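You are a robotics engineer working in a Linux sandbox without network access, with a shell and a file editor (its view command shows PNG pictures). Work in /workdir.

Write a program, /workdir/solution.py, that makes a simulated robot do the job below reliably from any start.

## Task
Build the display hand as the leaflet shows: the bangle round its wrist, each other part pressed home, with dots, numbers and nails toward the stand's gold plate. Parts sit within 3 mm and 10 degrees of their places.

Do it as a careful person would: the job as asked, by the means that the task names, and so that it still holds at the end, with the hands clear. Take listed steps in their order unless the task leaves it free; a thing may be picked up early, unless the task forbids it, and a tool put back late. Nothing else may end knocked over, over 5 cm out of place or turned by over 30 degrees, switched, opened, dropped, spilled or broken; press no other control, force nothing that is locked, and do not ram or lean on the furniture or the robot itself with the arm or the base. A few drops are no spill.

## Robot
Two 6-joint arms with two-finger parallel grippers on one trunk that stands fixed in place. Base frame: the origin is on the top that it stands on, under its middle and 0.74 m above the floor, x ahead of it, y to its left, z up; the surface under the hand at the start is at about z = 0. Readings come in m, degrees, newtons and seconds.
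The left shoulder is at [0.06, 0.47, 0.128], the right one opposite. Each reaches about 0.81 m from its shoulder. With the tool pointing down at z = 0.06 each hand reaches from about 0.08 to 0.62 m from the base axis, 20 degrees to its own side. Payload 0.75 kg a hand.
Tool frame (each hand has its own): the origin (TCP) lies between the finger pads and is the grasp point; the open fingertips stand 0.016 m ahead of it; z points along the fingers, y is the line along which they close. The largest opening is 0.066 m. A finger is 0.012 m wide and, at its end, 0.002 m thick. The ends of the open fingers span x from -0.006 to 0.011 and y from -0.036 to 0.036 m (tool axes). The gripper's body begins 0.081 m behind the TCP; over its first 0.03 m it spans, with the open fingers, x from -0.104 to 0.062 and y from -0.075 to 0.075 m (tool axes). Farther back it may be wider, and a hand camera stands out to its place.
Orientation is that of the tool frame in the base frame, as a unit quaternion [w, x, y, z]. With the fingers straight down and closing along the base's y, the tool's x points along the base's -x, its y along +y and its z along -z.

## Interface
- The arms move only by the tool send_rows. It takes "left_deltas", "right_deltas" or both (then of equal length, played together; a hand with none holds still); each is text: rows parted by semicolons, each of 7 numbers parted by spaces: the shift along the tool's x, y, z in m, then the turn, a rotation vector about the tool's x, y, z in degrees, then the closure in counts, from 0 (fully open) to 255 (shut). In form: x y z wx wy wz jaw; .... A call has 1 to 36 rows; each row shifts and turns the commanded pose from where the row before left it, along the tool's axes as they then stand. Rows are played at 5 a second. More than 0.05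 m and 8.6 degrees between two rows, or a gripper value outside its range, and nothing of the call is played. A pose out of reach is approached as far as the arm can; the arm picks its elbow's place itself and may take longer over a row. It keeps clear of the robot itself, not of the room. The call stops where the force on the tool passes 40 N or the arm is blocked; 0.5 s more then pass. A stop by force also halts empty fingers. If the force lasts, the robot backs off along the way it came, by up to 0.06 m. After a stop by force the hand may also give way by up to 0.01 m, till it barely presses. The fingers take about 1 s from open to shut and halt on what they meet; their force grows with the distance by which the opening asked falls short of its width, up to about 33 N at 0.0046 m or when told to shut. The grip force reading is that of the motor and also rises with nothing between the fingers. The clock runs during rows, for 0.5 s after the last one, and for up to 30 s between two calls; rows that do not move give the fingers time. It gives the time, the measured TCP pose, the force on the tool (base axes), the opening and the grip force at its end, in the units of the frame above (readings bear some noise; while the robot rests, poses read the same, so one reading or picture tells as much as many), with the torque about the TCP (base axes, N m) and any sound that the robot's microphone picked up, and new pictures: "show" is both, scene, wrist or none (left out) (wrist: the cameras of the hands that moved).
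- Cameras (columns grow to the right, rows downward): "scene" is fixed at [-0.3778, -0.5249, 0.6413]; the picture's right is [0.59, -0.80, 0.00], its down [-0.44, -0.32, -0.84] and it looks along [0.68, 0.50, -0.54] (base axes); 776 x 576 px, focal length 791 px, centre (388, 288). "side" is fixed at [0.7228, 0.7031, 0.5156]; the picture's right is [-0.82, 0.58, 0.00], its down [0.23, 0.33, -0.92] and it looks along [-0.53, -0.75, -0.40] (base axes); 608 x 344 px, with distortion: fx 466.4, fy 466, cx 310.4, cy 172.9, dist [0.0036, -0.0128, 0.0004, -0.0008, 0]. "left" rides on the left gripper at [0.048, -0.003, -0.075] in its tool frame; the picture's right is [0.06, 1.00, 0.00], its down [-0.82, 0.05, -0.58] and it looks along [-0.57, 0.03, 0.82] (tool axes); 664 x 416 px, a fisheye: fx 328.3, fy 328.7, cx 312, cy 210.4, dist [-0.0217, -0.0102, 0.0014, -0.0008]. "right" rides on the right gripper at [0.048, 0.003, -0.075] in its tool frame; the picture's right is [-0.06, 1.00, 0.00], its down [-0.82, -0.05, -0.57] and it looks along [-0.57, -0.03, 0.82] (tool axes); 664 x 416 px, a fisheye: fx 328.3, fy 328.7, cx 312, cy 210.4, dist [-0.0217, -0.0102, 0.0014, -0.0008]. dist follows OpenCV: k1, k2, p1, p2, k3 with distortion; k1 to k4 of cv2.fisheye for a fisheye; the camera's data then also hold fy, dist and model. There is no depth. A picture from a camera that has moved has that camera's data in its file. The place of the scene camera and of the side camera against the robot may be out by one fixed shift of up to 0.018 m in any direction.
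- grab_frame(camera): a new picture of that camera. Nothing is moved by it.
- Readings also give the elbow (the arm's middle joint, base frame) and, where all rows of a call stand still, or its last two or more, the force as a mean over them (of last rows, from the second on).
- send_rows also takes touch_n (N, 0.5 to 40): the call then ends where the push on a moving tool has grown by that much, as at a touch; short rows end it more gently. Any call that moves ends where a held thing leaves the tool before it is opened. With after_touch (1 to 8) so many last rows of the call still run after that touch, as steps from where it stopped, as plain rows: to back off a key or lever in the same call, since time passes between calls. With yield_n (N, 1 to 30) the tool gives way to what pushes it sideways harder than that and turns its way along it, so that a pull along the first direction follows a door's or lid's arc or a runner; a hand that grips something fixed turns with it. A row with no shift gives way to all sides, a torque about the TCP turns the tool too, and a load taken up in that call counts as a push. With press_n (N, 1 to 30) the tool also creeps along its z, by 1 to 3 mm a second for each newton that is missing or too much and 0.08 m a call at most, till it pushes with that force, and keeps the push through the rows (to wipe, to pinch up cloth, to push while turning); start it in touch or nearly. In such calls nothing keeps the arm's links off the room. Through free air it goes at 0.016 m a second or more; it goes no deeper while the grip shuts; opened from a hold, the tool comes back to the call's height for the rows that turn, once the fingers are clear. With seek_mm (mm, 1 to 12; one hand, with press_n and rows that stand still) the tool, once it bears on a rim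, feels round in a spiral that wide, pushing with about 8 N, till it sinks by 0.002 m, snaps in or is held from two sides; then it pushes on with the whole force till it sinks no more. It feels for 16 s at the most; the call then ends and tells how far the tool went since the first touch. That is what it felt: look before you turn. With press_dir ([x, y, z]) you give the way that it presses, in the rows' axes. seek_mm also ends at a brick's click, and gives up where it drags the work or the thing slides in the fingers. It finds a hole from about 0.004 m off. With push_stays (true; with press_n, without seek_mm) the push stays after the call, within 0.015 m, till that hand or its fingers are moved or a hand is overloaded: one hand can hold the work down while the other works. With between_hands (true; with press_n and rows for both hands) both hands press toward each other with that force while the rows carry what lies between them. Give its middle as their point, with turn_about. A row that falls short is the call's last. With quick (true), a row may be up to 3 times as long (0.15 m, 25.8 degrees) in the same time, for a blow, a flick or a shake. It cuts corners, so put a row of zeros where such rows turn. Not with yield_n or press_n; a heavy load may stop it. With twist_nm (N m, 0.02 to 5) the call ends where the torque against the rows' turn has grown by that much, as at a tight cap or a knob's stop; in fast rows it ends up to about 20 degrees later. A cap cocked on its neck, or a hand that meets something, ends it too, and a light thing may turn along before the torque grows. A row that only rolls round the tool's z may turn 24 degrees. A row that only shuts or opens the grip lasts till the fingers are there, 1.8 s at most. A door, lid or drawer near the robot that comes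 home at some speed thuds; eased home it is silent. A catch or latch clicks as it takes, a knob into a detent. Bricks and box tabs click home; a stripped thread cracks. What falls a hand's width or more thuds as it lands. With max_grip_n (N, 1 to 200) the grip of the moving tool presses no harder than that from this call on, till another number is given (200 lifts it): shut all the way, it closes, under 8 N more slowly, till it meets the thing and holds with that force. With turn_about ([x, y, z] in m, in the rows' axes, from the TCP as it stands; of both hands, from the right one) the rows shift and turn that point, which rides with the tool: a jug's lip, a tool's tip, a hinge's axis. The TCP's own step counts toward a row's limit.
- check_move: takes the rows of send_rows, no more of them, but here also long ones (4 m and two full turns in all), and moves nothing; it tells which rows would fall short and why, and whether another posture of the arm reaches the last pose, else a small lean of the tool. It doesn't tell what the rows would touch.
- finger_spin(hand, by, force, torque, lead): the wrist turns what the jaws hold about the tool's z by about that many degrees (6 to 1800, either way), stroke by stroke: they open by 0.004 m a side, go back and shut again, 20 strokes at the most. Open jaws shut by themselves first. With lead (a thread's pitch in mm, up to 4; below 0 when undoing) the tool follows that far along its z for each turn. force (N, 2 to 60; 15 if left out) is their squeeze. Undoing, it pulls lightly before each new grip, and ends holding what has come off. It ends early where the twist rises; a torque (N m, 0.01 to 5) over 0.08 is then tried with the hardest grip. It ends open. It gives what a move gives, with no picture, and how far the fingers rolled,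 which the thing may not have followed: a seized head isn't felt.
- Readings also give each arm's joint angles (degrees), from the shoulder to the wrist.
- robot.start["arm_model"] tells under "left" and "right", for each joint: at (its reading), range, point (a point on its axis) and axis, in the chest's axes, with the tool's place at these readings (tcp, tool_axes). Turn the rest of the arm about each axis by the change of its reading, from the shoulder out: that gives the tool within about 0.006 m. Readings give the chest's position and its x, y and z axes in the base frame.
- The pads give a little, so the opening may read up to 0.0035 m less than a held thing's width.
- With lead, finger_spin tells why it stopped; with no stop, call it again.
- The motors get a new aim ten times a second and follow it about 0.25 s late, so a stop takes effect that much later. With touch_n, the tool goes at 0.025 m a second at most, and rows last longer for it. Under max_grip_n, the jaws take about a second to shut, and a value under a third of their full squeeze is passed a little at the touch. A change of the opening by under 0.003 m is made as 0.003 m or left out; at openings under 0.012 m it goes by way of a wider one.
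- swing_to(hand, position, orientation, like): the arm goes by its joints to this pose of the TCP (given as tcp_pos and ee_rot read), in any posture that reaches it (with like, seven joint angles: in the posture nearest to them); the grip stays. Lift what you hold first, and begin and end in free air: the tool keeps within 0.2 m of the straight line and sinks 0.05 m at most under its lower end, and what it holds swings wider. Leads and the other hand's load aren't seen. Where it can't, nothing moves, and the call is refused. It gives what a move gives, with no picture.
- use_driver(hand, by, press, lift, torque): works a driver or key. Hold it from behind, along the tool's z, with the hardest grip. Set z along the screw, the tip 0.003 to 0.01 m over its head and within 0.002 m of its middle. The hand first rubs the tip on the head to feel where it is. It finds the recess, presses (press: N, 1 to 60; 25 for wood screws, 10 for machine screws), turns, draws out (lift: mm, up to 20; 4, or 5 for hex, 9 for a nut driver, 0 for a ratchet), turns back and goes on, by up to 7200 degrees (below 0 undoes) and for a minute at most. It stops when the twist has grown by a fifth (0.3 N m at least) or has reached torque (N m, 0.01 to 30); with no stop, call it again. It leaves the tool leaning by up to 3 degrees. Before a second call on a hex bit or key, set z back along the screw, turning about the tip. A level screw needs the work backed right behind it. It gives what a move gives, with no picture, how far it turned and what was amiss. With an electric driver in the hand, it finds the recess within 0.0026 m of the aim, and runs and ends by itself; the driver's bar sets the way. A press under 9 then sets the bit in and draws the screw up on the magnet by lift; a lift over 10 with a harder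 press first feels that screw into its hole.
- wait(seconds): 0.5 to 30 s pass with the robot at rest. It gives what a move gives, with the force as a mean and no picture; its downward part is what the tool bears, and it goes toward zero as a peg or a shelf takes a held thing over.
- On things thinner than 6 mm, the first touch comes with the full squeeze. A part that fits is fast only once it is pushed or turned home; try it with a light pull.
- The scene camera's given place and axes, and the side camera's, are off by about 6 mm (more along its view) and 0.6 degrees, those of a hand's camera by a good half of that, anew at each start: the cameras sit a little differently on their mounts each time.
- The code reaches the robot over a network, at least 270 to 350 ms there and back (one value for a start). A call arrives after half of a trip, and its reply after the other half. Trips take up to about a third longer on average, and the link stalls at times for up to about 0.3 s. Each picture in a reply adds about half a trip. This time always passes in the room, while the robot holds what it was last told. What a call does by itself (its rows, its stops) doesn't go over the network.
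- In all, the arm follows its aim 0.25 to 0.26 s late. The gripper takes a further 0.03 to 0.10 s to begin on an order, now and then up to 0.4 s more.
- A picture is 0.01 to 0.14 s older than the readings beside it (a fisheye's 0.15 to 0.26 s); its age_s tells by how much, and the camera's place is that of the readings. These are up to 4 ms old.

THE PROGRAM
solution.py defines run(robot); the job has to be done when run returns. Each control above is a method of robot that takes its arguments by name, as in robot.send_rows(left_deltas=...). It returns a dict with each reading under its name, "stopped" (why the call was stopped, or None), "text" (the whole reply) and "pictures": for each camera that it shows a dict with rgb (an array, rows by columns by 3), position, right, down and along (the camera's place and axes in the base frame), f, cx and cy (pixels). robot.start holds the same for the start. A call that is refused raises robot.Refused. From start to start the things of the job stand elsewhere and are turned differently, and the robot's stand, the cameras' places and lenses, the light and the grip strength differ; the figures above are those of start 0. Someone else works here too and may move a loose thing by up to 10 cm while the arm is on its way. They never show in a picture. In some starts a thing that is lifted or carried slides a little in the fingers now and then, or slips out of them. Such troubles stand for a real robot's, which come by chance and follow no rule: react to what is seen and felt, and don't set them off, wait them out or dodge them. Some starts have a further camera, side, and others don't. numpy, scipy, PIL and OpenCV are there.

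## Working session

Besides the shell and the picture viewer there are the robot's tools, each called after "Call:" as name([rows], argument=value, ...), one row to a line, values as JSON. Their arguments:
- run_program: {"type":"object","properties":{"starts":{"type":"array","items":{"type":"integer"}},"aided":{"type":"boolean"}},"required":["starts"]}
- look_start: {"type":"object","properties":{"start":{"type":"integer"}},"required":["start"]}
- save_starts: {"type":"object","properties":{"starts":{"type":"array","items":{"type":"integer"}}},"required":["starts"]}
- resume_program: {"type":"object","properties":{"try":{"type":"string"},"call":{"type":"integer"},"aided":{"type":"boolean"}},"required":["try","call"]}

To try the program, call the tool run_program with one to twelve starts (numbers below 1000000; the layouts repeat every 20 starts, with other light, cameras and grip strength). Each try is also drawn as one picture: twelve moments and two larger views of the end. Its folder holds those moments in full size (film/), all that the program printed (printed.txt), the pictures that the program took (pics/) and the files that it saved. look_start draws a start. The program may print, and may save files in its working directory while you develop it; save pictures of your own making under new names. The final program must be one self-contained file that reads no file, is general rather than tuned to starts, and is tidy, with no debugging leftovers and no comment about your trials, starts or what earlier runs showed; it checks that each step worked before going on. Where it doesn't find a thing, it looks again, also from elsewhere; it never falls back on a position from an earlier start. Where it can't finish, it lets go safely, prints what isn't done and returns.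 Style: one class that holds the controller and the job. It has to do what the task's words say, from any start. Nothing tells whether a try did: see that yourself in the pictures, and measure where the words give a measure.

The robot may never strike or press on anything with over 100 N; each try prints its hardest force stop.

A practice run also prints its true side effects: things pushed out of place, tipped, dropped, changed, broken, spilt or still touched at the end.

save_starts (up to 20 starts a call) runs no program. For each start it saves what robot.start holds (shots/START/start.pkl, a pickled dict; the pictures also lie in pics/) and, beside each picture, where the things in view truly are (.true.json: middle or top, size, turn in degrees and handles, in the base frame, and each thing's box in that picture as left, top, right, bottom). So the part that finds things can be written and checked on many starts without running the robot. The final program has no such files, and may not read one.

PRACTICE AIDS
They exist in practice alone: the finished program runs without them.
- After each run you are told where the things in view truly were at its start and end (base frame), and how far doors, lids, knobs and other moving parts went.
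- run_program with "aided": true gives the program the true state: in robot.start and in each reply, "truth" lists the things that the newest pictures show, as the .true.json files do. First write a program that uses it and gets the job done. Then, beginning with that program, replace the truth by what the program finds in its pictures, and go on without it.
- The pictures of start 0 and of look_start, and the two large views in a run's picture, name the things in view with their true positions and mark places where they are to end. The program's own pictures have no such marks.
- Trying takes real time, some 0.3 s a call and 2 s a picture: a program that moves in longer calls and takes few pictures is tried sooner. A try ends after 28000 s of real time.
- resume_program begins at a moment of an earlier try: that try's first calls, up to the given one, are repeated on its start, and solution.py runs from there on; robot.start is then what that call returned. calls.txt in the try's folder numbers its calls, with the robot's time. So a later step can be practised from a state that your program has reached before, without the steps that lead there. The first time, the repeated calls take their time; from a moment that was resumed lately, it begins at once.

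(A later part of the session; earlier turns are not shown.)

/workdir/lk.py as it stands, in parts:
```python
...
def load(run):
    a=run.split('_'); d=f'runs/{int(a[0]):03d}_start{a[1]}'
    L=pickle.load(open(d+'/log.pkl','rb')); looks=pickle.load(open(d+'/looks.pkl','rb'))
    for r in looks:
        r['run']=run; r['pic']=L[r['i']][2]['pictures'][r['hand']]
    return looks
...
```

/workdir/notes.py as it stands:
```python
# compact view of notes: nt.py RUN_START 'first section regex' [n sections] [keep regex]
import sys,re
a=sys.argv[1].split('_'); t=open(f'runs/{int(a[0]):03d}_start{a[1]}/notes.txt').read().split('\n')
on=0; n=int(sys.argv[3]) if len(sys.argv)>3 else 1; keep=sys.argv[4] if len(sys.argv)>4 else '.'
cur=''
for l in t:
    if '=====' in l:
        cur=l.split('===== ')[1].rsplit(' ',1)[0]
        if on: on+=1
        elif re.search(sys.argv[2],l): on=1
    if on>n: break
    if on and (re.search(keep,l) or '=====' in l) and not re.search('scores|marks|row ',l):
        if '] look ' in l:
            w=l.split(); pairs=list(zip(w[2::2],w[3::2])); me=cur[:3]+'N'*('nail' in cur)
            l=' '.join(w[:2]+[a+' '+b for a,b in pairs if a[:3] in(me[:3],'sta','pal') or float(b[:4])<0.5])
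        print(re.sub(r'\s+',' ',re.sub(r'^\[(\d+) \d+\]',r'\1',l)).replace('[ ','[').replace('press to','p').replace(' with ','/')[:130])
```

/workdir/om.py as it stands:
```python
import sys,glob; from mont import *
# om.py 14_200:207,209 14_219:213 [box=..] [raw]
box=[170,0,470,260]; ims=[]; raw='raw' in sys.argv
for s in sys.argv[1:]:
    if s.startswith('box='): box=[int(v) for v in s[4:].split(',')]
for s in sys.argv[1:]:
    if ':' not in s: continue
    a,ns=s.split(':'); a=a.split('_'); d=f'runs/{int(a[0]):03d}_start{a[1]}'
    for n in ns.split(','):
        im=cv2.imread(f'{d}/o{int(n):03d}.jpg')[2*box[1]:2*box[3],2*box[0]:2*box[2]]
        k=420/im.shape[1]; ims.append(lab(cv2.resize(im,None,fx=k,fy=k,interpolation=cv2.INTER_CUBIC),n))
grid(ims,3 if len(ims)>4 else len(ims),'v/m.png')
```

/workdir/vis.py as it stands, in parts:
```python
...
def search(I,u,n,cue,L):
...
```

Call:
run_program(starts=[300,301,302,303,304,305,306,307,308,309,310,311])

```text
start 300: the program ran to its end; ended at 2196 s after 1058 calls; force stops 0; side effects: hand thumb tip is still touched; picture: runs/015_start300/film.png
truly, at the start (base frame, m): hand stand middle [0.167, -0.047, 0.017], turned -178.0 degrees; jade bangle middle [0.18, 0.288, 0.01], turned -90.0 degrees; wrist piece middle [0.18, 0.188, 0.032], turned -90.0 degrees; palm piece middle [0.285, 0.24, 0.046], turned -90.0 degrees; thumb piece middle [0.27, -0.28, 0.031], turned -84.0 degrees; index finger piece middle [0.259, -0.169, 0.038], turned -84.0 degrees; middle finger piece middle [0.273, -0.316, 0.044], turned -84.0 degrees; ring finger piece middle [0.262, -0.206, 0.041], turned -84.0 degrees; little finger piece middle [0.266, -0.243, 0.033], turned -84.0 degrees; red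 nail tip middle [0.172, -0.215, 0.021], turned -84.0 degrees; pink nail tip middle [0.183, -0.325, 0.021], turned -84.0 degrees; gold nail tip middle [0.169, -0.178, 0.021], turned -84.0 degrees; purple nail tip middle [0.176, -0.252, 0.021], turned -84.0 degrees; teal nail tip middle [0.179, -0.288, 0.021], turned -84.0 degrees; pink staff t-shirt middle [0.384, 0.496, 0.049], its own corners (two of the hem, then the upper outer ends) [[0.508, 0.501, 0.013], [0.372, 0.499, 0.005], [0.485, 0.571, 0.005], [0.458, 0.434, 0.005]], the middle of its top edge [0.247, 0.526, 0.006], 12% lying open; shirt basket middle [0.375, 0.5, 0.035], turned -90.0 degrees
truly, at the end (base frame, m): hand stand middle [0.224, -0.076, 0.017], turned 162.0 degrees; jade bangle middle [0.222, -0.077, 0.024], turned 71.0 degrees; wrist piece middle [0.224, -0.077, 0.046], turned 162.0 degrees; palm piece middle [0.235, -0.081, 0.1], turned 162.0 degrees; thumb piece middle [0.277, -0.094, 0.118], turned 162.0 degrees; index finger piece middle [0.254, -0.087, 0.163], turned 161.0 degrees; middle finger piece middle [0.234, -0.08, 0.17], turned 162.0 degrees; ring finger piece middle [0.214, -0.074, 0.166], turned 161.0 degrees; little finger piece middle [0.194, -0.067, 0.158], turned 161.0 degrees; red nail tip middle [0.262, -0.315, 0.217], turned -133.0 degrees; pink nail tip middle [0.183, -0.326, 0.021], turned -85.0 degrees; gold nail tip middle [0.169, -0.179, 0.021], turned -85.0 degrees; purple nail tip middle [0.176, -0.253, 0.021], turned -85.0 degrees; teal nail tip middle [0.18, -0.29, 0.021], turned -85.0 degrees; white finger tray middle [0.217, -0.249, 0.009], turned -85.0 degrees; grey hand part tray middle [0.225, 0.24, 0.006], turned -90.0 degrees
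thumb nail: it does not go onto its seat
thumb nail: it does not go onto its seat
thumb nail: it does not go onto its seat
thumb nail: it does not go onto its seat
thumb nail: it does not go onto its seat
thumb nail: it does not go onto its seat
Not fitted: thumb nail, little nail, index nail, ring nail, middle nail

start 301: the program ran to its end; ended at 1121 s after 561 calls; force stops 0; side effects: none; picture: runs/015_start301/film.png
truly, at the start (base frame, m): hand stand middle [0.264, -0.015, 0.017], turned -160.0 degrees; jade bangle middle [0.22, 0.286, 0.01], turned -80.0 degrees; wrist piece middle [0.237, 0.187, 0.032], turned -80.0 degrees; palm piece middle [0.331, 0.256, 0.046], turned -80.0 degrees; thumb piece middle [0.336, -0.267, 0.031], turned -77.0 degrees; index finger piece middle [0.312, -0.159, 0.038], turned -77.0 degrees; middle finger piece middle [0.344, -0.303, 0.044], turned -77.0 degrees; ring finger piece middle [0.32, -0.195, 0.041], turned -77.0 degrees; little finger piece middle [0.328, -0.231, 0.033], turned -77.0 degrees; red nail tip middle [0.232, -0.214, 0.021], turned -77.0 degrees; pink nail tip middle [0.256, -0.323, 0.021], turned -77.0 degrees; gold nail tip middle [0.224, -0.178, 0.021], turned -77.0 degrees; purple nail tip middle [0.24, -0.251, 0.021], turned -77.0 degrees; teal nail tip middle [0.248, -0.287, 0.021], turned -77.0 degrees; white finger tray middle [0.279, -0.242, 0.009], turned -77.0 degrees; display hand leaflet middle [0.572, -0.15, 0.133], turned -86.0 degrees
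truly, at the end (base frame, m): hand stand middle [0.265, -0.016, 0.017], turned -161.0 degrees; jade bangle middle [0.266, -0.017, 0.024], turned 121.0 degrees; wrist piece middle [0.266, -0.017, 0.046], turned -161.0 degrees; palm piece middle [0.277, -0.013, 0.1], turned -161.0 degrees; thumb piece middle [0.319, 0.002, 0.118], turned -161.0 degrees; index finger piece middle [0.295, -0.006, 0.163], turned -161.0 degrees; middle finger piece middle [0.276, -0.013, 0.17], turned -161.0 degrees; ring finger piece middle [0.256, -0.02, 0.166], turned -161.0 degrees; little finger piece middle [0.236, -0.027, 0.158], turned -160.0 degrees; red nail tip middle [0.318, 0.003, 0.152], turned -162.0 degrees; pink nail tip middle [0.295, -0.006, 0.204], turned -164.0 degrees; gold nail tip middle [0.275, -0.013, 0.217], turned -162.0 degrees; purple nail tip middle [0.256, -0.02, 0.21], turned -160.0 degrees; teal nail tip middle [0.236, -0.027, 0.194], turned -164.0 degrees; grey hand part tray middle [0.272, 0.246, 0.006], turned -80.0 degrees; white finger tray middle [0.283, -0.24, 0.009], turned -78.0 degrees

start 302: the program ran to its end; ended at 2159 s after 1105 calls; force stops 0; side effects: none; picture: runs/015_start302/film.png
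truly, at the start (base frame, m): hand stand middle [0.151, 0.002, 0.017], turned -5.0 degrees; jade bangle middle [0.19, 0.317, 0.01], turned -96.0 degrees; wrist piece middle [0.179, 0.218, 0.032], turned -96.0 degrees; palm piece middle [0.289, 0.258, 0.046], turned -96.0 degrees; thumb piece middle [0.283, -0.275, 0.031], turned -87.0 degrees; index finger piece middle [0.278, -0.164, 0.038], turned -87.0 degrees; middle finger piece middle [0.285, -0.312, 0.044], turned -87.0 degrees; ring finger piece middle [0.28, -0.201, 0.041], turned -87.0 degrees; little finger piece middle [0.282, -0.238, 0.033], turned -87.0 degrees; red nail tip middle [0.189, -0.205, 0.021], turned -87.0 degrees; pink nail tip middle [0.195, -0.316, 0.021], turned -87.0 degrees; gold nail tip middle [0.188, -0.168, 0.021], turned -87.0 degrees; purple nail tip middle [0.191, -0.242, 0.021], turned -87.0 degrees; teal nail tip middle [0.193, -0.279, 0.021], turned -87.0 degrees; display hand leaflet middle [0.485, -0.222, 0.133], turned -87.0 degrees; grey hand part tray middle [0.23, 0.264, 0.006], turned -96.0 degrees
truly, at the end (base frame, m): hand stand middle [0.15, 0.002, 0.017], turned -4.0 degrees; jade bangle middle [0.15, 0.001, 0.024], turned 77.0 degrees; wrist piece middle [0.15, 0.003, 0.046], turned -4.0 degrees; palm piece middle [0.138, 0.003, 0.1], turned -4.0 degrees; thumb piece middle [0.094, 0.006, 0.118], turned 175.0 degrees; index finger piece middle [0.119, 0.005, 0.163], turned 176.0 degrees; middle finger piece middle [0.14, 0.003, 0.17], turned 176.0 degrees; ring finger piece middle [0.16, 0.002, 0.166], turned 176.0 degrees; little finger piece middle [0.181, 0.0, 0.158], turned 177.0 degrees; red nail tip middle [0.094, 0.006, 0.152], turned -5.0 degrees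; pink nail tip middle [0.119, 0.004, 0.204], turned -3.0 degrees; gold nail tip middle [0.14, 0.003, 0.217], turned -7.0 degrees; purple nail tip middle [0.16, 0.001, 0.21], turned -4.0 degrees; teal nail tip middle [0.181, 0.0, 0.194], turned -1.0 degrees; grey hand part tray middle [0.23, 0.265, 0.006], turned -96.0 degrees; white finger tray middle [0.238, -0.236, 0.009], turned -88.0 degrees
middle nail: it does not go onto its seat
middle nail: it does not go onto its seat
middle nail: it does not go onto its seat
middle nail: it does not go onto its seat
middle nail: it has not snapped home

start 303: the program ran to its end; ended at 1004 s after 498 calls; force stops 0; side effects: none; picture: runs/015_start303/film.png
truly, at the start (base frame, m): hand stand middle [0.206, -0.018, 0.017], turned 3.0 degrees; jade bangle middle [0.213, 0.292, 0.01], turned -86.0 degrees; wrist piece middle [0.22, 0.193, 0.032], turned -86.0 degrees; palm piece middle [0.321, 0.251, 0.046], turned -86.0 degrees; thumb piece middle [0.324, -0.287, 0.031], turned -91.0 degrees; index finger piece middle [0.325, -0.176, 0.038], turned -91.0 degrees; middle finger piece middle [0.324, -0.324, 0.044], turned -91.0 degrees; ring finger piece middle [0.325, -0.213, 0.041], turned -91.0 degrees; little finger piece middle [0.324, -0.25, 0.033], turned -91.0 degrees; red nail tip middle [0.234, -0.213, 0.021], turned -91.0 degrees; pink nail tip middle [0.233, -0.324, 0.021], turned -91.0 degrees; gold nail tip middle [0.234, -0.176, 0.021], turned -91.0 degrees; purple nail tip middle [0.234, -0.25, 0.021], turned -91.0 degrees; teal nail tip middle [0.233, -0.287, 0.021], turned -91.0 degrees; white finger tray middle [0.274, -0.25, 0.009], turned -91.0 degrees; grey hand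 part tray middle [0.261, 0.248, 0.006], turned -86.0 degrees
truly, at the end (base frame, m): hand stand middle [0.206, -0.018, 0.017], turned 4.0 degrees; jade bangle middle [0.206, -0.018, 0.024], turned 103.0 degrees; wrist piece middle [0.206, -0.017, 0.046], turned 4.0 degrees; palm piece middle [0.194, -0.018, 0.1], turned 4.0 degrees; thumb piece middle [0.15, -0.021, 0.118], turned -176.0 degrees; index finger piece middle [0.174, -0.019, 0.163], turned -176.0 degrees; middle finger piece middle [0.195, -0.018, 0.17], turned -176.0 degrees; ring finger piece middle [0.216, -0.016, 0.166], turned -173.0 degrees; little finger piece middle [0.237, -0.015, 0.158], turned -177.0 degrees; red nail tip middle [0.15, -0.021, 0.152], turned 4.0 degrees; pink nail tip middle [0.174, -0.02, 0.204], turned 2.0 degrees; gold nail tip middle [0.197, -0.017, 0.218], turned 3.0 degrees; purple nail tip middle [0.216, -0.017, 0.21], turned 5.0 degrees; teal nail tip middle [0.237, -0.015, 0.194], turned 1.0 degrees; white finger tray middle [0.275, -0.249, 0.009], turned -91.0 degrees; grey hand part tray middle [0.261, 0.248, 0.006], turned -86.0 degrees

start 304: the program ran to its end; ended at 982 s after 473 calls; force stops 0; side effects: hand ring tip is still touched; picture: runs/015_start304/film.png
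truly, at the start (base frame, m): hand stand middle [0.285, 0.019, 0.017], turned 87.0 degrees; jade bangle middle [0.28, 0.364, 0.01], turned -86.0 degrees; wrist piece middle [0.288, 0.265, 0.032], turned -86.0 degrees; palm piece middle [0.388, 0.324, 0.046], turned -86.0 degrees; thumb piece middle [0.385, -0.242, 0.031], turned -90.0 degrees; index finger piece middle [0.384, -0.131, 0.038], turned -90.0 degrees; middle finger piece middle [0.386, -0.279, 0.044], turned -90.0 degrees; ring finger piece middle [0.385, -0.168, 0.041], turned -90.0 degrees; little finger piece middle [0.385, -0.205, 0.033], turned -90.0 degrees; red nail tip middle [0.294, -0.168, 0.021], turned -90.0 degrees; pink nail tip middle [0.295, -0.279, 0.021], turned -90.0 degrees; gold nail tip middle [0.294, -0.131, 0.021], turned -90.0 degrees; purple nail tip middle [0.294, -0.205, 0.021], turned -90.0 degrees; teal nail tip middle [0.295, -0.242, 0.021], turned -90.0 degrees; white finger tray middle [0.335, -0.205, 0.009], turned -90.0 degrees; grey hand part tray middle [0.329, 0.32, 0.006], turned -86.0 degrees
truly, at the end (base frame, m): hand stand middle [0.284, 0.019, 0.017], turned 87.0 degrees; jade bangle middle [0.286, 0.02, 0.024], turned -173.0 degrees; wrist piece middle [0.284, 0.019, 0.046], turned 88.0 degrees; palm piece middle [0.283, 0.007, 0.1], turned 87.0 degrees; thumb piece middle [0.281, -0.037, 0.118], turned 88.0 degrees; index finger piece middle [0.282, -0.013, 0.163], turned 87.0 degrees; middle finger piece middle [0.283, 0.008, 0.17], turned 88.0 degrees; ring finger piece middle [0.284, 0.029, 0.166], turned 88.0 degrees; little finger piece middle [0.285, 0.05, 0.158], turned 88.0 degrees; red nail tip middle [0.282, -0.037, 0.152], turned 88.0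 degrees; pink nail tip middle [0.283, -0.013, 0.204], turned 88.0 degrees; gold nail tip middle [0.298, -0.128, 0.021], turned -90.0 degrees; purple nail tip middle [0.245, -0.312, 0.225], turned 50.0 degrees; teal nail tip middle [0.285, 0.05, 0.194], turned 87.0 degrees; grey hand part tray middle [0.329, 0.32, 0.006], turned -86.0 degrees; white finger tray middle [0.339, -0.201, 0.009], turned -90.0 degrees
ring nail: it has not snapped home
ring nail: a place is out of reach
ring nail: a place is out of reach
ring nail: a place is out of reach
ring nail: a place is out of reach
ring nail: a place is out of reach
Not fitted: ring nail, middle nail

start 305: the program ran to its end; ended at 1142 s after 407 calls; force stops 0; side effects: none; picture: runs/015_start305/film.png
truly, at the start (base frame, m): hand stand middle [0.255, -0.001, 0.017], turned 79.0 degrees; jade bangle middle [0.265, 0.304, 0.01], turned -86.0 degrees; wrist piece middle [0.272, 0.205, 0.032], turned -86.0 degrees; palm piece middle [0.373, 0.264, 0.046], turned -86.0 degrees; thumb piece middle [0.357, -0.291, 0.031], turned -95.0 degrees; index finger piece middle [0.366, -0.18, 0.038], turned -95.0 degrees; middle finger piece middle [0.354, -0.328, 0.044], turned -95.0 degrees; ring finger piece middle [0.363, -0.217, 0.041], turned -95.0 degrees; little finger piece middle [0.36, -0.254, 0.033], turned -95.0 degrees; red nail tip middle [0.272, -0.21, 0.021], turned -95.0 degrees; pink nail tip middle [0.263, -0.32, 0.021], turned -95.0 degrees; gold nail tip middle [0.275, -0.173, 0.021], turned -95.0 degrees; purple nail tip middle [0.269, -0.247, 0.021], turned -95.0 degrees; teal nail tip middle [0.266, -0.284, 0.021], turned -95.0 degrees; white finger tray middle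 [0.31, -0.25, 0.009], turned -95.0 degrees; grey hand part tray middle [0.313, 0.26, 0.006], turned -86.0 degrees
truly, at the end (base frame, m): hand stand middle [0.255, -0.001, 0.017], turned 79.0 degrees; jade bangle middle [0.287, 0.252, 0.01], turned -114.0 degrees; wrist piece middle [0.254, -0.001, 0.046], turned 79.0 degrees; palm piece middle [0.373, 0.264, 0.046], turned -86.0 degrees; thumb piece middle [0.357, -0.291, 0.031], turned -95.0 degrees; index finger piece middle [0.366, -0.18, 0.038], turned -95.0 degrees; middle finger piece middle [0.354, -0.328, 0.044], turned -95.0 degrees; ring finger piece middle [0.363, -0.217, 0.041], turned -95.0 degrees; little finger piece middle [0.36, -0.254, 0.033], turned -95.0 degrees; red nail tip middle [0.272, -0.21, 0.021], turned -95.0 degrees; pink nail tip middle [0.263, -0.32, 0.021], turned -95.0 degrees; gold nail tip middle [0.275, -0.173, 0.021], turned -95.0 degrees; purple nail tip middle [0.269, -0.247, 0.021], turned -95.0 degrees; teal nail tip middle [0.266, -0.284, 0.021], turned -95.0 degrees; grey hand part tray middle [0.313, 0.26, 0.006], turned -86.0 degrees; white finger tray middle [0.31, -0.25, 0.009], turned -95.0 degrees
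bangle: it slipped out of the jaws
bangle: the bangle is nowhere to be seen
bangle: the bangle is nowhere to be seen
bangle: the bangle is nowhere to be seen
bangle: the bangle is nowhere to be seen
bangle: the jaws missed it
Not fitted: bangle, palm, thumb, little, index, ring, middle, thumb nail, little nail, index nail, ring nail, middle nail

start 306: the program ran to its end; ended at 1072 s after 558 calls; force stops 0; side effects: none; picture: runs/015_start306/film.png
truly, at the start (base frame, m): hand stand middle [0.272, -0.025, 0.017], turned -83.0 degrees; jade bangle middle [0.227, 0.298, 0.01], turned -99.0 degrees; wrist piece middle [0.212, 0.2, 0.032], turned -99.0 degrees; palm piece middle [0.324, 0.235, 0.046], turned -99.0 degrees; thumb piece middle [0.328, -0.279, 0.031], turned -79.0 degrees; index finger piece middle [0.306, -0.17, 0.038], turned -79.0 degrees; middle finger piece middle [0.335, -0.315, 0.044], turned -79.0 degrees; ring finger piece middle [0.313, -0.206, 0.041], turned -79.0 degrees; little finger piece middle [0.32, -0.243, 0.033], turned -79.0 degrees; red nail tip middle [0.224, -0.224, 0.021], turned -79.0 degrees; pink nail tip middle [0.246, -0.333, 0.021], turned -79.0 degrees; gold nail tip middle [0.217, -0.188, 0.021], turned -79.0 degrees; purple nail tip middle [0.232, -0.261, 0.021], turned -79.0 degrees; teal nail tip middle [0.239, -0.297, 0.021], turned -79.0 degrees; white finger tray middle [0.271, -0.253, 0.009], turned -79.0 degrees; display hand leaflet middle [0.551, -0.197, 0.133], turned -91.0 degrees
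truly, at the end (base frame, m): hand stand middle [0.272, -0.025, 0.017], turned -83.0 degrees; jade bangle middle [0.272, -0.024, 0.024], turned 26.0 degrees; wrist piece middle [0.273, -0.025, 0.046], turned -83.0 degrees; palm piece middle [0.272, -0.014, 0.1], turned -84.0 degrees; thumb piece middle [0.267, 0.03, 0.118], turned -82.0 degrees; index finger piece middle [0.269, 0.006, 0.163], turned -83.0 degrees; middle finger piece middle [0.272, -0.015, 0.17], turned -83.0 degrees; ring finger piece middle [0.274, -0.036, 0.166], turned -83.0 degrees; little finger piece middle [0.276, -0.057, 0.158], turned -84.0 degrees; red nail tip middle [0.266, 0.03, 0.152], turned -84.0 degrees; pink nail tip middle [0.269, 0.006, 0.204], turned -83.0 degrees; gold nail tip middle [0.271, -0.015, 0.217], turned -82.0 degrees; purple nail tip middle [0.274, -0.035, 0.21], turned -84.0 degrees; teal nail tip middle [0.276, -0.056, 0.194], turned -82.0 degrees; white finger tray middle [0.271, -0.253, 0.009], turned -79.0 degrees; grey hand part tray middle [0.264, 0.244, 0.006], turned -99.0 degrees

start 307: the program ran to its end; ended at 801 s after 411 calls; force stops 0; side effects: none; picture: runs/015_start307/film.png
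truly, at the start (base frame, m): hand stand middle [0.233, 0.008, 0.017], turned 66.0 degrees; jade bangle middle [0.236, 0.312, 0.01], turned -92.0 degrees; wrist piece middle [0.232, 0.212, 0.032], turned -92.0 degrees; palm piece middle [0.339, 0.259, 0.046], turned -92.0 degrees; thumb piece middle [0.328, -0.27, 0.031], turned -77.0 degrees; index finger piece middle [0.303, -0.162, 0.038], turned -77.0 degrees; middle finger piece middle [0.336, -0.306, 0.044], turned -77.0 degrees; ring finger piece middle [0.311, -0.198, 0.041], turned -77.0 degrees; little finger piece middle [0.319, -0.234, 0.033], turned -77.0 degrees; red nail tip middle [0.223, -0.218, 0.021], turned -77.0 degrees; pink nail tip middle [0.248, -0.326, 0.021], turned -77.0 degrees; gold nail tip middle [0.214, -0.182, 0.021], turned -77.0 degrees; purple nail tip middle [0.231, -0.254, 0.021], turned -77.0 degrees; teal nail tip middle [0.24, -0.29, 0.021], turned -77.0 degrees; white finger tray middle [0.271, -0.245, 0.009], turned -77.0 degrees; display hand leaflet middle [0.539, -0.212, 0.133], turned -90.0 degrees
truly, at the end (base frame, m): hand stand middle [0.233, 0.008, 0.017], turned 66.0 degrees; jade bangle middle [0.232, 0.009, 0.024], turned 148.0 degrees; wrist piece middle [0.232, 0.008, 0.046], turned 67.0 degrees; palm piece middle [0.227, -0.002, 0.1], turned 66.0 degrees; thumb piece middle [0.21, -0.043, 0.118], turned 66.0 degrees; index finger piece middle [0.219, -0.021, 0.163], turned 66.0 degrees; middle finger piece middle [0.392, -0.086, 0.009], turned -109.0 degrees; ring finger piece middle [0.236, 0.018, 0.166], turned 67.0 degrees; little finger piece middle [0.245, 0.037, 0.158], turned 66.0 degrees; red nail tip middle [0.222, -0.219, 0.021], turned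 -77.0 degrees; pink nail tip middle [0.247, -0.327, 0.021], turned -77.0 degrees; gold nail tip middle [0.214, -0.182, 0.021], turned -77.0 degrees; purple nail tip middle [0.231, -0.255, 0.021], turned -77.0 degrees; teal nail tip middle [0.239, -0.291, 0.021], turned -77.0 degrees; white finger tray middle [0.27, -0.245, 0.009], turned -77.0 degrees; grey hand part tray middle [0.278, 0.262, 0.006], turned -92.0 degrees
middle: it has not snapped home
middle: the middle is not where it was
middle: the middle is nowhere to be seen
middle: the middle is nowhere to be seen
middle: the middle is nowhere to be seen
middle: the middle is nowhere to be seen
Not fitted: middle, thumb nail, little nail, index nail, ring nail, middle nail

start 308: the program ran to its end; ended at 1115 s after 552 calls; force stops 0; side effects: none; picture: runs/015_start308/film.png
truly, at the start (base frame, m): hand stand middle [0.189, -0.05, 0.017], turned -24.0 degrees; jade bangle middle [0.225, 0.244, 0.01], turned -89.0 degrees; wrist piece middle [0.227, 0.144, 0.032], turned -89.0 degrees; palm piece middle [0.331, 0.198, 0.046], turned -89.0 degrees; thumb piece middle [0.311, -0.337, 0.031], turned -85.0 degrees; index finger piece middle [0.301, -0.227, 0.038], turned -85.0 degrees; middle finger piece middle [0.315, -0.374, 0.044], turned -85.0 degrees; ring finger piece middle [0.304, -0.264, 0.041], turned -85.0 degrees; little finger piece middle [0.308, -0.301, 0.033], turned -85.0 degrees; red nail tip middle [0.214, -0.272, 0.021], turned -85.0 degrees; pink nail tip middle [0.225, -0.383, 0.021], turned -85.0 degrees; gold nail tip middle [0.21, -0.236, 0.021], turned -85.0 degrees; purple nail tip middle [0.217, -0.309, 0.021], turned -85.0 degrees; teal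 nail tip middle [0.221, -0.346, 0.021], turned -85.0 degrees; pink staff t-shirt middle [0.434, 0.446, 0.049], its own corners (two of the hem, then the upper outer ends) [[0.558, 0.451, 0.013], [0.422, 0.449, 0.005], [0.535, 0.521, 0.005], [0.508, 0.384, 0.005]], the middle of its top edge [0.297, 0.477, 0.006], 12% lying open; shirt basket middle [0.425, 0.45, 0.035], turned -90.0 degrees
truly, at the end (base frame, m): hand stand middle [0.19, -0.051, 0.017], turned -25.0 degrees; jade bangle middle [0.189, -0.049, 0.024], turned 70.0 degrees; wrist piece middle [0.19, -0.05, 0.046], turned -24.0 degrees; palm piece middle [0.18, -0.045, 0.1], turned -24.0 degrees; thumb piece middle [0.139, -0.027, 0.118], turned 156.0 degrees; index finger piece middle [0.162, -0.037, 0.163], turned -24.0 degrees; middle finger piece middle [0.181, -0.046, 0.17], turned -21.0 degrees; ring finger piece middle [0.2, -0.054, 0.166], turned 158.0 degrees; little finger piece middle [0.219, -0.063, 0.158], turned 156.0 degrees; red nail tip middle [0.139, -0.027, 0.153], turned -25.0 degrees; pink nail tip middle [0.161, -0.037, 0.204], turned -24.0 degrees; gold nail tip middle [0.181, -0.046, 0.218], turned -22.0 degrees; purple nail tip middle [0.2, -0.055, 0.21], turned -25.0 degrees; teal nail tip middle [0.219, -0.063, 0.194], turned -22.0 degrees; white finger tray middle [0.259, -0.305, 0.009], turned -84.0 degrees; grey hand part tray middle [0.271, 0.197, 0.006], turned -89.0 degrees
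middle: the middle is not where it was

start 309: the program ran to its end; ended at 491 s after 203 calls; force stops 0; side effects: shirt basket was pushed out of place; picture: runs/015_start309/film.png
truly, at the start (base frame, m): hand stand middle [0.288, 0.046, 0.017], turned 130.0 degrees; jade bangle middle [0.278, 0.365, 0.01], turned -100.0 degrees; wrist piece middle [0.261, 0.266, 0.032], turned -100.0 degrees; palm piece middle [0.373, 0.299, 0.046], turned -100.0 degrees; thumb piece middle [0.368, -0.229, 0.031], turned -85.0 degrees; index finger piece middle [0.359, -0.119, 0.038], turned -85.0 degrees; middle finger piece middle [0.372, -0.266, 0.044], turned -85.0 degrees; ring finger piece middle [0.362, -0.155, 0.041], turned -85.0 degrees; little finger piece middle [0.365, -0.192, 0.033], turned -85.0 degrees; red nail tip middle [0.272, -0.163, 0.021], turned -85.0 degrees; pink nail tip middle [0.281, -0.274, 0.021], turned -85.0 degrees; gold nail tip middle [0.268, -0.126, 0.021], turned -85.0 degrees; purple nail tip middle [0.275, -0.2, 0.021], turned -85.0 degrees; teal nail tip middle [0.278, -0.237, 0.021], turned -85.0 degrees; white finger tray middle [0.315, -0.197, 0.009], turned -85.0 degrees; display hand leaflet middle [0.587, -0.081, 0.133], turned -102.0 degrees
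truly, at the end (base frame, m): hand stand middle [0.288, 0.046, 0.017], turned 130.0 degrees; jade bangle middle [0.286, 0.045, 0.024], turned -177.0 degrees; wrist piece middle [0.287, 0.046, 0.046], turned 130.0 degrees; palm piece middle [0.259, 0.385, 0.023], turned -102.0 degrees; thumb piece middle [0.368, -0.229, 0.031], turned -85.0 degrees; index finger piece middle [0.359, -0.119, 0.038], turned -85.0 degrees; middle finger piece middle [0.372, -0.266, 0.044], turned -85.0 degrees; ring finger piece middle [0.362, -0.155, 0.041], turned -85.0 degrees; little finger piece middle [0.365, -0.192, 0.033], turned -85.0 degrees; red nail tip middle [0.272, -0.163, 0.021], turned -85.0 degrees; pink nail tip middle [0.281, -0.274, 0.021], turned -85.0 degrees; gold nail tip middle [0.268, -0.126, 0.021], turned -85.0 degrees; purple nail tip middle [0.275, -0.2, 0.021], turned -85.0 degrees; teal nail tip middle [0.278, -0.237, 0.021], turned -85.0 degrees; grey hand part tray middle [0.273, 0.439, 0.006], turned -102.0 degrees; white finger tray middle [0.315, -0.197, 0.009], turned -85.0 degrees
bangle: the bangle is not where it was
palm: the palm is nowhere to be seen
palm: the palm is nowhere to be seen
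palm: the palm is nowhere to be seen
palm: the palm is nowhere to be seen
palm: the palm is nowhere to be seen
palm: the palm is nowhere to be seen
Not fitted: palm, thumb, little, index, ring, middle, thumb nail, little nail, index nail, ring nail, middle nail

start 310: the program ran to its end; ended at 1076 s after 540 calls; force stops 0; side effects: none; picture: runs/015_start310/film.png
truly, at the start (base frame, m): hand stand middle [0.299, -0.009, 0.017], turned 26.0 degrees; jade bangle middle [0.233, 0.296, 0.01], turned -90.0 degrees; wrist piece middle [0.233, 0.196, 0.032], turned -90.0 degrees; palm piece middle [0.338, 0.248, 0.046], turned -90.0 degrees; thumb piece middle [0.323, -0.267, 0.031], turned -84.0 degrees; index finger piece middle [0.311, -0.157, 0.038], turned -84.0 degrees; middle finger piece middle [0.327, -0.304, 0.044], turned -84.0 degrees; ring finger piece middle [0.315, -0.193, 0.041], turned -84.0 degrees; little finger piece middle [0.319, -0.23, 0.033], turned -84.0 degrees; red nail tip middle [0.225, -0.203, 0.021], turned -84.0 degrees; pink nail tip middle [0.237, -0.314, 0.021], turned -84.0 degrees; gold nail tip middle [0.221, -0.167, 0.021], turned -84.0 degrees; purple nail tip middle [0.229, -0.24, 0.021], turned -84.0 degrees; teal nail tip middle [0.233, -0.277, 0.021], turned -84.0 degrees; grey hand part tray middle [0.278, 0.248, 0.006], turned -90.0 degrees; white finger tray middle [0.269, -0.236, 0.009], turned -84.0 degrees
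truly, at the end (base frame, m): hand stand middle [0.299, -0.009, 0.017], turned 26.0 degrees; jade bangle middle [0.298, -0.009, 0.024], turned 109.0 degrees; wrist piece middle [0.299, -0.008, 0.046], turned 26.0 degrees; palm piece middle [0.289, -0.013, 0.1], turned 27.0 degrees; thumb piece middle [0.249, -0.033, 0.118], turned 27.0 degrees; index finger piece middle [0.271, -0.022, 0.163], turned 26.0 degrees; middle finger piece middle [0.29, -0.013, 0.17], turned 26.0 degrees; ring finger piece middle [0.308, -0.003, 0.166], turned 26.0 degrees; little finger piece middle [0.327, 0.006, 0.158], turned 27.0 degrees; red nail tip middle [0.249, -0.034, 0.152], turned 27.0 degrees; pink nail tip middle [0.271, -0.023, 0.204], turned 25.0 degrees; gold nail tip middle [0.289, -0.015, 0.217], turned 27.0 degrees; purple nail tip middle [0.309, -0.003, 0.21], turned 26.0 degrees; teal nail tip middle [0.327, 0.005, 0.194], turned 25.0 degrees; grey hand part tray middle [0.278, 0.248, 0.006], turned -90.0 degrees; white finger tray middle [0.269, -0.236, 0.009], turned -84.0 degrees

start 311: the program ran to its end; ended at 2315 s after 1181 calls; force stops 0; side effects: hand index tip is still touched; picture: runs/015_start311/film.png
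truly, at the start (base frame, m): hand stand middle [0.31, -0.058, 0.017], turned 62.0 degrees; jade bangle middle [0.297, 0.257, 0.01], turned -107.0 degrees; wrist piece middle [0.268, 0.161, 0.032], turned -107.0 degrees; palm piece middle [0.383, 0.18, 0.046], turned -107.0 degrees; thumb piece middle [0.379, -0.324, 0.031], turned -82.0 degrees; index finger piece middle [0.364, -0.214, 0.038], turned -82.0 degrees; middle finger piece middle [0.384, -0.361, 0.044], turned -82.0 degrees; ring finger piece middle [0.369, -0.251, 0.041], turned -82.0 degrees; little finger piece middle [0.374, -0.288, 0.033], turned -82.0 degrees; red nail tip middle [0.279, -0.264, 0.021], turned -82.0 degrees; pink nail tip middle [0.294, -0.373, 0.021], turned -82.0 degrees; gold nail tip middle [0.274, -0.227, 0.021], turned -82.0 degrees; purple nail tip middle [0.284, -0.3, 0.021], turned -82.0 degrees; teal nail tip middle [0.289, -0.337, 0.021], turned -82.0 degrees; grey hand part tray middle [0.326, 0.198, 0.006], turned -107.0 degrees; white finger tray middle [0.324, -0.295, 0.009], turned -82.0 degrees
truly, at the end (base frame, m): hand stand middle [0.309, -0.056, 0.017], turned 62.0 degrees; jade bangle middle [0.309, -0.057, 0.024], turned 9.0 degrees; wrist piece middle [0.308, -0.056, 0.046], turned 62.0 degrees; palm piece middle [0.303, -0.066, 0.1], turned 62.0 degrees; thumb piece middle [0.282, -0.105, 0.118], turned 62.0 degrees; index finger piece middle [0.294, -0.084, 0.163], turned 62.0 degrees; middle finger piece middle [0.303, -0.065, 0.17], turned 62.0 degrees; ring finger piece middle [0.313, -0.047, 0.166], turned 62.0 degrees; little finger piece middle [0.323, -0.028, 0.158], turned 62.0 degrees; red nail tip middle [0.283, -0.106, 0.152], turned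 62.0 degrees; pink nail tip middle [0.238, -0.309, 0.21], turned -48.0 degrees; gold nail tip middle [0.273, -0.227, 0.021], turned -82.0 degrees; purple nail tip middle [0.283, -0.3, 0.021], turned -82.0 degrees; teal nail tip middle [0.324, -0.029, 0.194], turned 64.0 degrees; white finger tray middle [0.323, -0.295, 0.009], turned -82.0 degrees; grey hand part tray middle [0.326, 0.198, 0.006], turned -107.0 degrees
palm: it has not snapped home
little nail: it has not snapped home
index nail: it does not go onto its seat
index nail: it does not go onto its seat
index nail: it does not go onto its seat
index nail: it does not go onto its seat
index nail: it does not go onto its seat
index nail: it does not go onto its seat
Not fitted: index nail, ring nail, middle nail
```

```bash
cd /workdir; for s in 302 303 308 301; do echo == $s; grep -E "marks (thumb|little|index|ring|middle) [-0-9]|row (thumb|little|index|ring|middle) [-0-9]" runs/015_start$s/notes.txt | sed 's/ [0-9]*\]  */ /' | tr '\n' ';' | cut -c1-700; echo; done; grep -E "^\[[0-9]+ [0-9]+\] vantage right" runs/015_start303/notes.txt | head
```

```text
== 302
[139 row thumb 3;[139 row little 5;[139 row index 3;[139 row ring 2;[139 row middle 8;[139 marks thumb 0.5 2.1;[139 marks little 0.5 2.5;[139 marks index 0.5 1.8;[139 marks ring 0.5 2.1;[139 marks middle 0.5 0.8;[141 row thumb -2;[141 row little 7;[141 row index -1;[141 row ring 1;[141 row middle 2;[141 marks thumb 0.5 1.3;[141 marks little 0.5 1.1;[141 marks index 0.5 0.2;[141 marks ring 0.5 1.3;[141 marks middle 0.5 1.3;[143 row thumb 7;[143 row little 2;[143 row ring 7;[143 row middle 2;[143 marks thumb 0.5 0.5;[143 marks little 0.5 0.5;[143 marks index 0.5 0.5;[143 marks ring 0.5 0.5;[143 marks middle 0.5 0.5;[149 row thumb 6;[149 row little 3;[149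 row index 2;[149 row ring 4;[149 row mi

== 303
[146 row thumb -3;[146 row little 0;[146 row index -3;[146 row ring 1;[146 row middle -5;[146 marks thumb 0.5 1.6;[146 marks little 0.5 2.3;[146 marks index 0.5 2.0;[146 marks ring 0.5 2.2;[146 marks middle 0.5 0.5;[148 row thumb 5;[148 row little 3;[148 row index 11;[148 row ring -5;[148 row middle -1;[148 marks thumb 0.5 1.6;[148 marks little 0.5 0.8;[148 marks index 0.5 0.5;[148 marks ring 0.5 1.5;[148 marks middle 0.5 1.8;[150 row thumb 2;[150 row little 1;[150 row index -6;[150 row ring -1;[150 row middle -0;[150 marks thumb 0.5 0.5;[150 marks little 0.5 0.5;[150 marks index 0.5 0.5;[150 marks ring 0.5 0.5;[150 marks middle 0.5 0.5;[153 row thumb 2;[153 row little -5;[153 row ring -6;[1

== 308
[194 row thumb 4;[194 row little 4;[194 row index 6;[194 row ring 9;[194 row middle 2;[194 marks thumb 0.5 1.6;[194 marks little 0.5 2.3;[194 marks index 0.5 2.5;[194 marks ring 0.5 2.7;[194 marks middle 0.5 0.2;[196 row thumb 3;[196 row little 4;[196 row index 3;[196 row ring 2;[196 row middle 7;[196 marks thumb 0.5 1.8;[196 marks little 0.5 1.4;[196 marks index 0.5 0.5;[196 marks ring 0.5 2.2;[196 marks middle 0.5 2.1;[198 row thumb 5;[198 row little 2;[198 row index 8;[198 row ring 3;[198 row middle -6;[198 marks thumb 0.5 0.5;[198 marks little 0.5 0.5;[198 marks index 0.5 0.5;[198 marks ring 0.5 0.5;[198 marks middle 0.5 0.5;[204 row thumb 6;[204 row little 2;[204 row index 1;[204 row ri

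== 301
[178 row thumb 14;[178 row little 15;[178 row index 9;[178 row ring 15;[178 row middle 17;[178 marks thumb 0.5 1.5;[178 marks little 0.5 1.8;[178 marks index 0.5 2.3;[178 marks ring 0.5 2.9;[178 marks middle 0.5 0.4;[180 row thumb 16;[180 row little 16;[180 row index 15;[180 row ring 14;[180 row middle 10;[180 marks thumb 0.5 2.7;[180 marks little 0.5 2.0;[180 marks index 0.5 1.1;[180 marks ring 0.5 2.0;[180 marks middle 0.5 2.5;

[141 281] vantage right [209.5 -18.7  58. ] 0.3 30 55 0
[143 284] vantage right [ 270. -250.    0.] 0.34 22 35 0
[145 293] vantage right [ 331.1 -250.8   36.8] 0.22 42 -12 0
[147 299] vantage right [ 331.1 -250.8   36.8] 0.22 42 38 0
[149 306] vantage right [ 331.1 -250.8   36.8] 0.22 42 -62 0
[152 318] vantage right [ 331.1 -250.8   36.8] 0.22 42 88 0
[155 330] vantage right [ 331.1 -250.8   36.8] 0.22 42 -112 0
[157 337] vantage right [ 241.  -250.3   23.9] 0.22 42 -15 0
```

```bash
cd /workdir && cat > ins.py <<'EOF'
# compact insertion table: ins.py RUN_START [regex] [max chars]
import re,sys
a=sys.argv[1].split('_'); t=open(f'runs/{int(a[0]):03d}_start{a[1]}/notes.txt').read().split('\n')
pat=sys.argv[2] if len(sys.argv)>2 else '.'; mx=int(sys.argv[3]) if len(sys.argv)>3 else 400
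out=[];
for l in t:
    if '=====' in l: out.append(l.split('===== ')[1]+' @'+l[1:].split()[0]+': ')
    if not out: continue
    m=re.search(r'(sunk|push) \[(.*?)\] F \[(.*?)\]',l)
    if m:
        v=[float(x) for x in m.group(2).split()]; f=[float(x) for x in m.group(3).split()]
        out[-1]+=('%s(%.1f,%.1f,%.1f|%.0f) '%('s'+l[1:].split()[0],*v[:3],f[2]) if m.group(1)=='sunk' else 'p%.1f|%.0f '%(v[2],f[2]))
    if 'snap' in l and '!' in l: out[-1]+='SNAP '
    if 'thud' in l: out[-1]+='THUD '
    if ' slid ' in l: out[-1]+='slid'+l.split()[-1]+' '
    if 'shifted' in l: out[-1]+='shifted:'+l.split('shifted ')[1].split(' 0.')[0]+' '
    if 'TROUBLE' in l: out[-1]+='TROUBLE '
for o in out:
    if re.search(pat,o.split(':')[0]): print(o[:mx])
EOF
python3 ins.py 15_300 'nail [01]' 700; python3 notes.py 15_300 'thumb nail 0' 1 'plan|look|gripped' | head -12; python3 ins.py 15_311 'nail [01]|palm' 500;  python3 ins.py 15_302 'middle nail [0345]' 400; python3 ins.py 15_304 'ring nail 0'; python3 ins.py 15_307 'middle 0'
```

```text
thumb nail 0 @358: shifted:thumb nail s384(-1.2,-0.4,12.7|15) s397(-2.7,-0.2,12.4|13) s410(-0.7,-0.6,13.1|9) p13.1|10 s427(1.5,0.1,6.9|16) s438(-0.0,-1.5,13.5|13) p13.4|17 s454(1.0,0.3,9.4|10) p8.7|9 s462(-1.5,0.3,12.8|14) p12.9|16 s478(0.6,-0.2,7.5|15) p7.4|15 s492(1.9,-0.0,13.8|7) TROUBLE 
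thumb nail 1 @493: shifted:stand shifted:thumb nail s507(0.0,0.5,9.3|14) p9.1|16 s516(0.2,0.2,9.4|14) p8.0|14 s536(-0.0,0.1,10.3|13) p8.9|17 s551(-2.2,1.8,10.6|12) shifted:stand s563(0.0,-0.3,10.6|16) p10.4|15 shifted:thumb nail s584(0.5,-0.2,7.9|12) p6.6|14 shifted:stand shifted:bangle slid-2.6 s600(-2.2,-0.9,9.3|14) slid2.1 s607(-0.8,-0.2,11.6|15) p11.4|16 s616(-0.3,-0.0,8.7|12) p8.4|14 TROUBLE 
358 ===== thumb nail 0
358 plan thumb nail cost 0.79 risk 0.0 0.0 spin 0.0 at [-2. 0. 23.] z [-0. 0. -1.] y [-0. -1. 0.] q [70.1 21.2 72.5 -5.1 87.9 63.8
[360] look sta 0.99/65/0.4 wri 0.40/53/0.2 pal 0.84/24/0.1 thuN 0.80/55/0.4
366 gripped 17.0 want 17.0 F [-1.3 -0.4 5. ] [0.7 -0.5 0.9 0. 0.2 -0.1]
[368] look sta 0.99/42/0.4
[368] look thuN 0.85/40/5.5
[370] look sta 0.98/76/0.7 pal 0.78/69/0.0 thu 0.67/47/0.1 thuN 0.80/54/0.2
[374] look sta 0.99/100/0.5 pal 0.89/64/0.1 thuN 0.73/33/0.3
[386] look sta 0.98/102/0.5 pal 0.75/61/0.1 thuN 0.70/33/0.5
[401] look sta 0.98/79/0.5 pal 0.77/71/0.0 thu 0.73/46/0.1 thuN 0.77/55/0.6
[405] look sta 0.99/107/0.5 pal 0.74/66/0.1 thu 0.93/15/0.1 thuN 0.59/36/0.3
[414] look sta 0.98/108/0.4 pal 0.72/66/0.1 thuN 0.73/37/0.5
palm 0 @92: s119(0.4,0.9,0.7|3) p0.7|-3 p0.6|6 p0.4|2 p0.3|14 p0.4|16 p0.4|16 p0.3|28 p0.7|5 p0.7|9 p0.7|10 p0.7|14 p0.7|23 p0.7|29 p0.7|31 TROUBLE 
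palm 1 @149: s190(-0.3,0.5,0.6|-1) p0.4|5 p0.3|7 p0.0|12 p-0.1|15 p-0.1|14 p0.1|16 p0.1|18 p0.4|6 p0.4|11 SNAP p0.4|8 
thumb nail 0 @410: SNAP s442(0.5,0.1,0.6|11) p0.6|11 
little nail 0 @446: s477(-0.4,0.3,5.2|9) p4.3|10 p3.7|6 p3.3|16 p2.9|18 p1.7|24 p-5.4|20 slid10.0 TROUBLE 
little nail 1 @488: s509(-1.1,0.3,7.3|2) s520(0.2,0.2,4.8|11) p4.0|11 p3.1|15 p1.6|17 SNAP p-0.6|17 
index nail 0 @528: s551(-0.4,0.0,6.6|8) p6.5|11 s563(0.1,0.1,6.4|10) p6.5|8 s580(-0.9,0.0,6.6|9) p6.4|9 s597(0.2,0.5,6.5|15) p6.3|17 s614(0.4,0.3,6.4|10) s629(1.3,-0.1,7.3|8) p7.3|6 s642(0.2,0.3,6.7|13) s652(-0.1,0.0,7.1|13) p6.8|13 s664(-0.3,0.2,8.3|13) p8.4|17 TROUBLE 
index nail 1 @667: s681(-0.5,0.3,7.9|8) p7.8|11 s690(0.1,0.2,7.9|13) p7.8|15 shifted:index nail s706(-0.1,0.2,10.5|11) p10.5|10 s716(-0.4,0.3,10.6|12) p10.5|14 s726(-0.4,0.2,10.4|14) s740(0.7,0.2,11.2|8) p11.2|9 s751(-1.1,0.2,11.0|8) p11.0|7 s760(-0.8,0.2,10.8|11) p10.8|11 s771(-0.4,0.4,10.8|13) p10.7|16 TROUBLE 
middle nail 0 @471: shifted:middle nail shifted:middle nail s494(-0.4,-0.0,10.8|13) p9.3|15 s504(-0.7,0.3,9.3|15) p9.0|14 shifted:middle nail s520(-0.3,-0.2,9.5|10) p8.8|11 s534(-0.4,0.8,8.6|11) p7.5|14 s551(0.1,0.5,8.1|16) shifted:middle nail s563(1.3,-0.2,9.5|7) p9.6|11 s573(-1.1,0.4,7.8|13) p7.8|14 s585(0.7,0.2,9.6|10) p9.7|9 s593(-0.6,0.4,8.2|13) p8.3|17 TROUBLE 
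middle nail 3 @821: s835(0.2,-0.4,7.2|9) p7.3|14 s845(-0.1,0.3,7.2|12) p7.1|17 s862(-0.1,-0.5,7.0|10) p6.8|12 s873(0.2,0.6,7.0|13) p7.0|17 s885(0.1,-0.9,6.8|9) p6.8|11 s900(1.9,-0.7,8.6|6) s908(0.1,-0.1,6.6|11) p6.7|12 s920(0.2,-0.4,6.4|9) p6.7|12 s933(0.3,0.1,6.7|12) p6.9|15 TROUBLE 
middle nail 4 @936: s955(0.3,-0.6,6.7|8) p6.7|12 s969(0.1,0.6,6.5|10) p6.6|16 s990(0.3,0.3,6.5|12) p6.5|15 s999(0.4,0.6,6.5|13) p6.5|16 s1010(0.6,-0.6,6.3|10) p6.3|13 s1028(0.6,-0.4,6.0|10) p6.5|15 s1037(0.0,0.3,6.2|12) p6.2|15 TROUBLE 
middle nail 5 @1043: shifted:bangle s1066(0.0,-0.1,6.2|8) p6.2|12 s1077(-0.4,0.1,6.2|8) p6.3|8 shifted:middle nail s1097(-0.0,0.3,6.8|11) p5.8|12 p5.0|7 SNAP p1.1|11 
ring nail 0 @412: s443(-0.4,0.2,6.0|6) p5.4|1 p5.3|4 p3.7|7 p3.2|20 p2.6|16 p1.7|23 p0.4|27 slid3.8 TROUBLE 
middle 0 @285: s315(-0.2,-0.1,0.1|5) p-4.4|2 p-6.0|3 shifted:middle p11.8|10 p11.8|15 p11.8|16 p11.8|21 p11.8|29 p11.8|34 p11.8|2 THUD TROUBLE 
```

```bash
cd /workdir && python3 - <<'EOF'
import pickle
L=pickle.load(open('runs/009_start205/log.pkl','rb'))
k=[i for i,(a,b,r) in enumerate(L) if 'truth' in r and a=='grab_frame']
print(len(k))
if k:
    for t in L[k[-3]][2]['truth'][:3]: print(t)
EOF
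python3 om.py 15_300:368,370,374,386 15_311:547,553 box=250,110,380,260 | tail -1; python3 notes.py 15_311 'index nail 0' 1 'plan|look|gripped' | head -8
```

```text
0
528 ===== index nail 0
528 plan index nail cost 0.82 risk 0.0 0.0 spin 0.0 at [2. 0. 23.] z [0. 0. -1.] y [0. 1. 0.] q [57.8 19.8 63.7 1.4 98. -6.7]
[530] look indN 0.66/49/1.3
538 gripped 13.9 want 14.8 F [-1.4 -0.8 3.8] [-0.1 -0.6 1.8 -0.1 -0. -0.2]
[540] look indN 0.77/42/0.3
[542] look sta 0.93/131/0.4 pal 0.85/101/0.2 ind 0.80/45/0.2 indN 0.76/40/0.4
[546] look sta 0.92/170/0.3 pal 0.78/132/0.3 ind 0.76/30/0.2
[555] look sta 0.94/170/0.2 wri 0.49/22/0.2 pal 0.70/127/0.1 ind 0.69/24/0.2[ WARN:0@0.032] global loadsave.cpp:275 findDecoder imread_('runs/015_start311/o547.jpg'): can't open/read file: check file path/integrity
Traceback (most recent call last):
  File "/workdir/om.py", line 10, in <module>
    im=cv2.imread(f'{d}/o{int(n):03d}.jpg')[2*box[1]:2*box[3],2*box[0]:2*box[2]]
       ~~~~~~~~~~~~~~~~~~~~~~~~~~~~~~~~~~~~^^^^^^^^^^^^^^^^^^^^^^^^^^^^^^^^^^^^^
TypeError: 'NoneType' object is not subscriptable
```

```bash
cd /workdir && python3 om.py 15_300:368,370,374 15_311:540,542,546 box=250,110,380,260 | tail -1; python3 -c "
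import json,glob
t=json.load(open(glob.glob('shots/3/pics/*right*.true.json')[0]))['things']; print([x for x in t if 'nail' in x['name']][:1])"
```

```text
[{'name': 'red nail tip', 'centre': [0.234, -0.213, 0.021], 'size': [0.017, 0.019, 0.034], 'yaw': -91.0, 'tilt': 0, 'foot_top_z': [0.004, 0.038], 'box': [446, -113, 495, -75]}]
```

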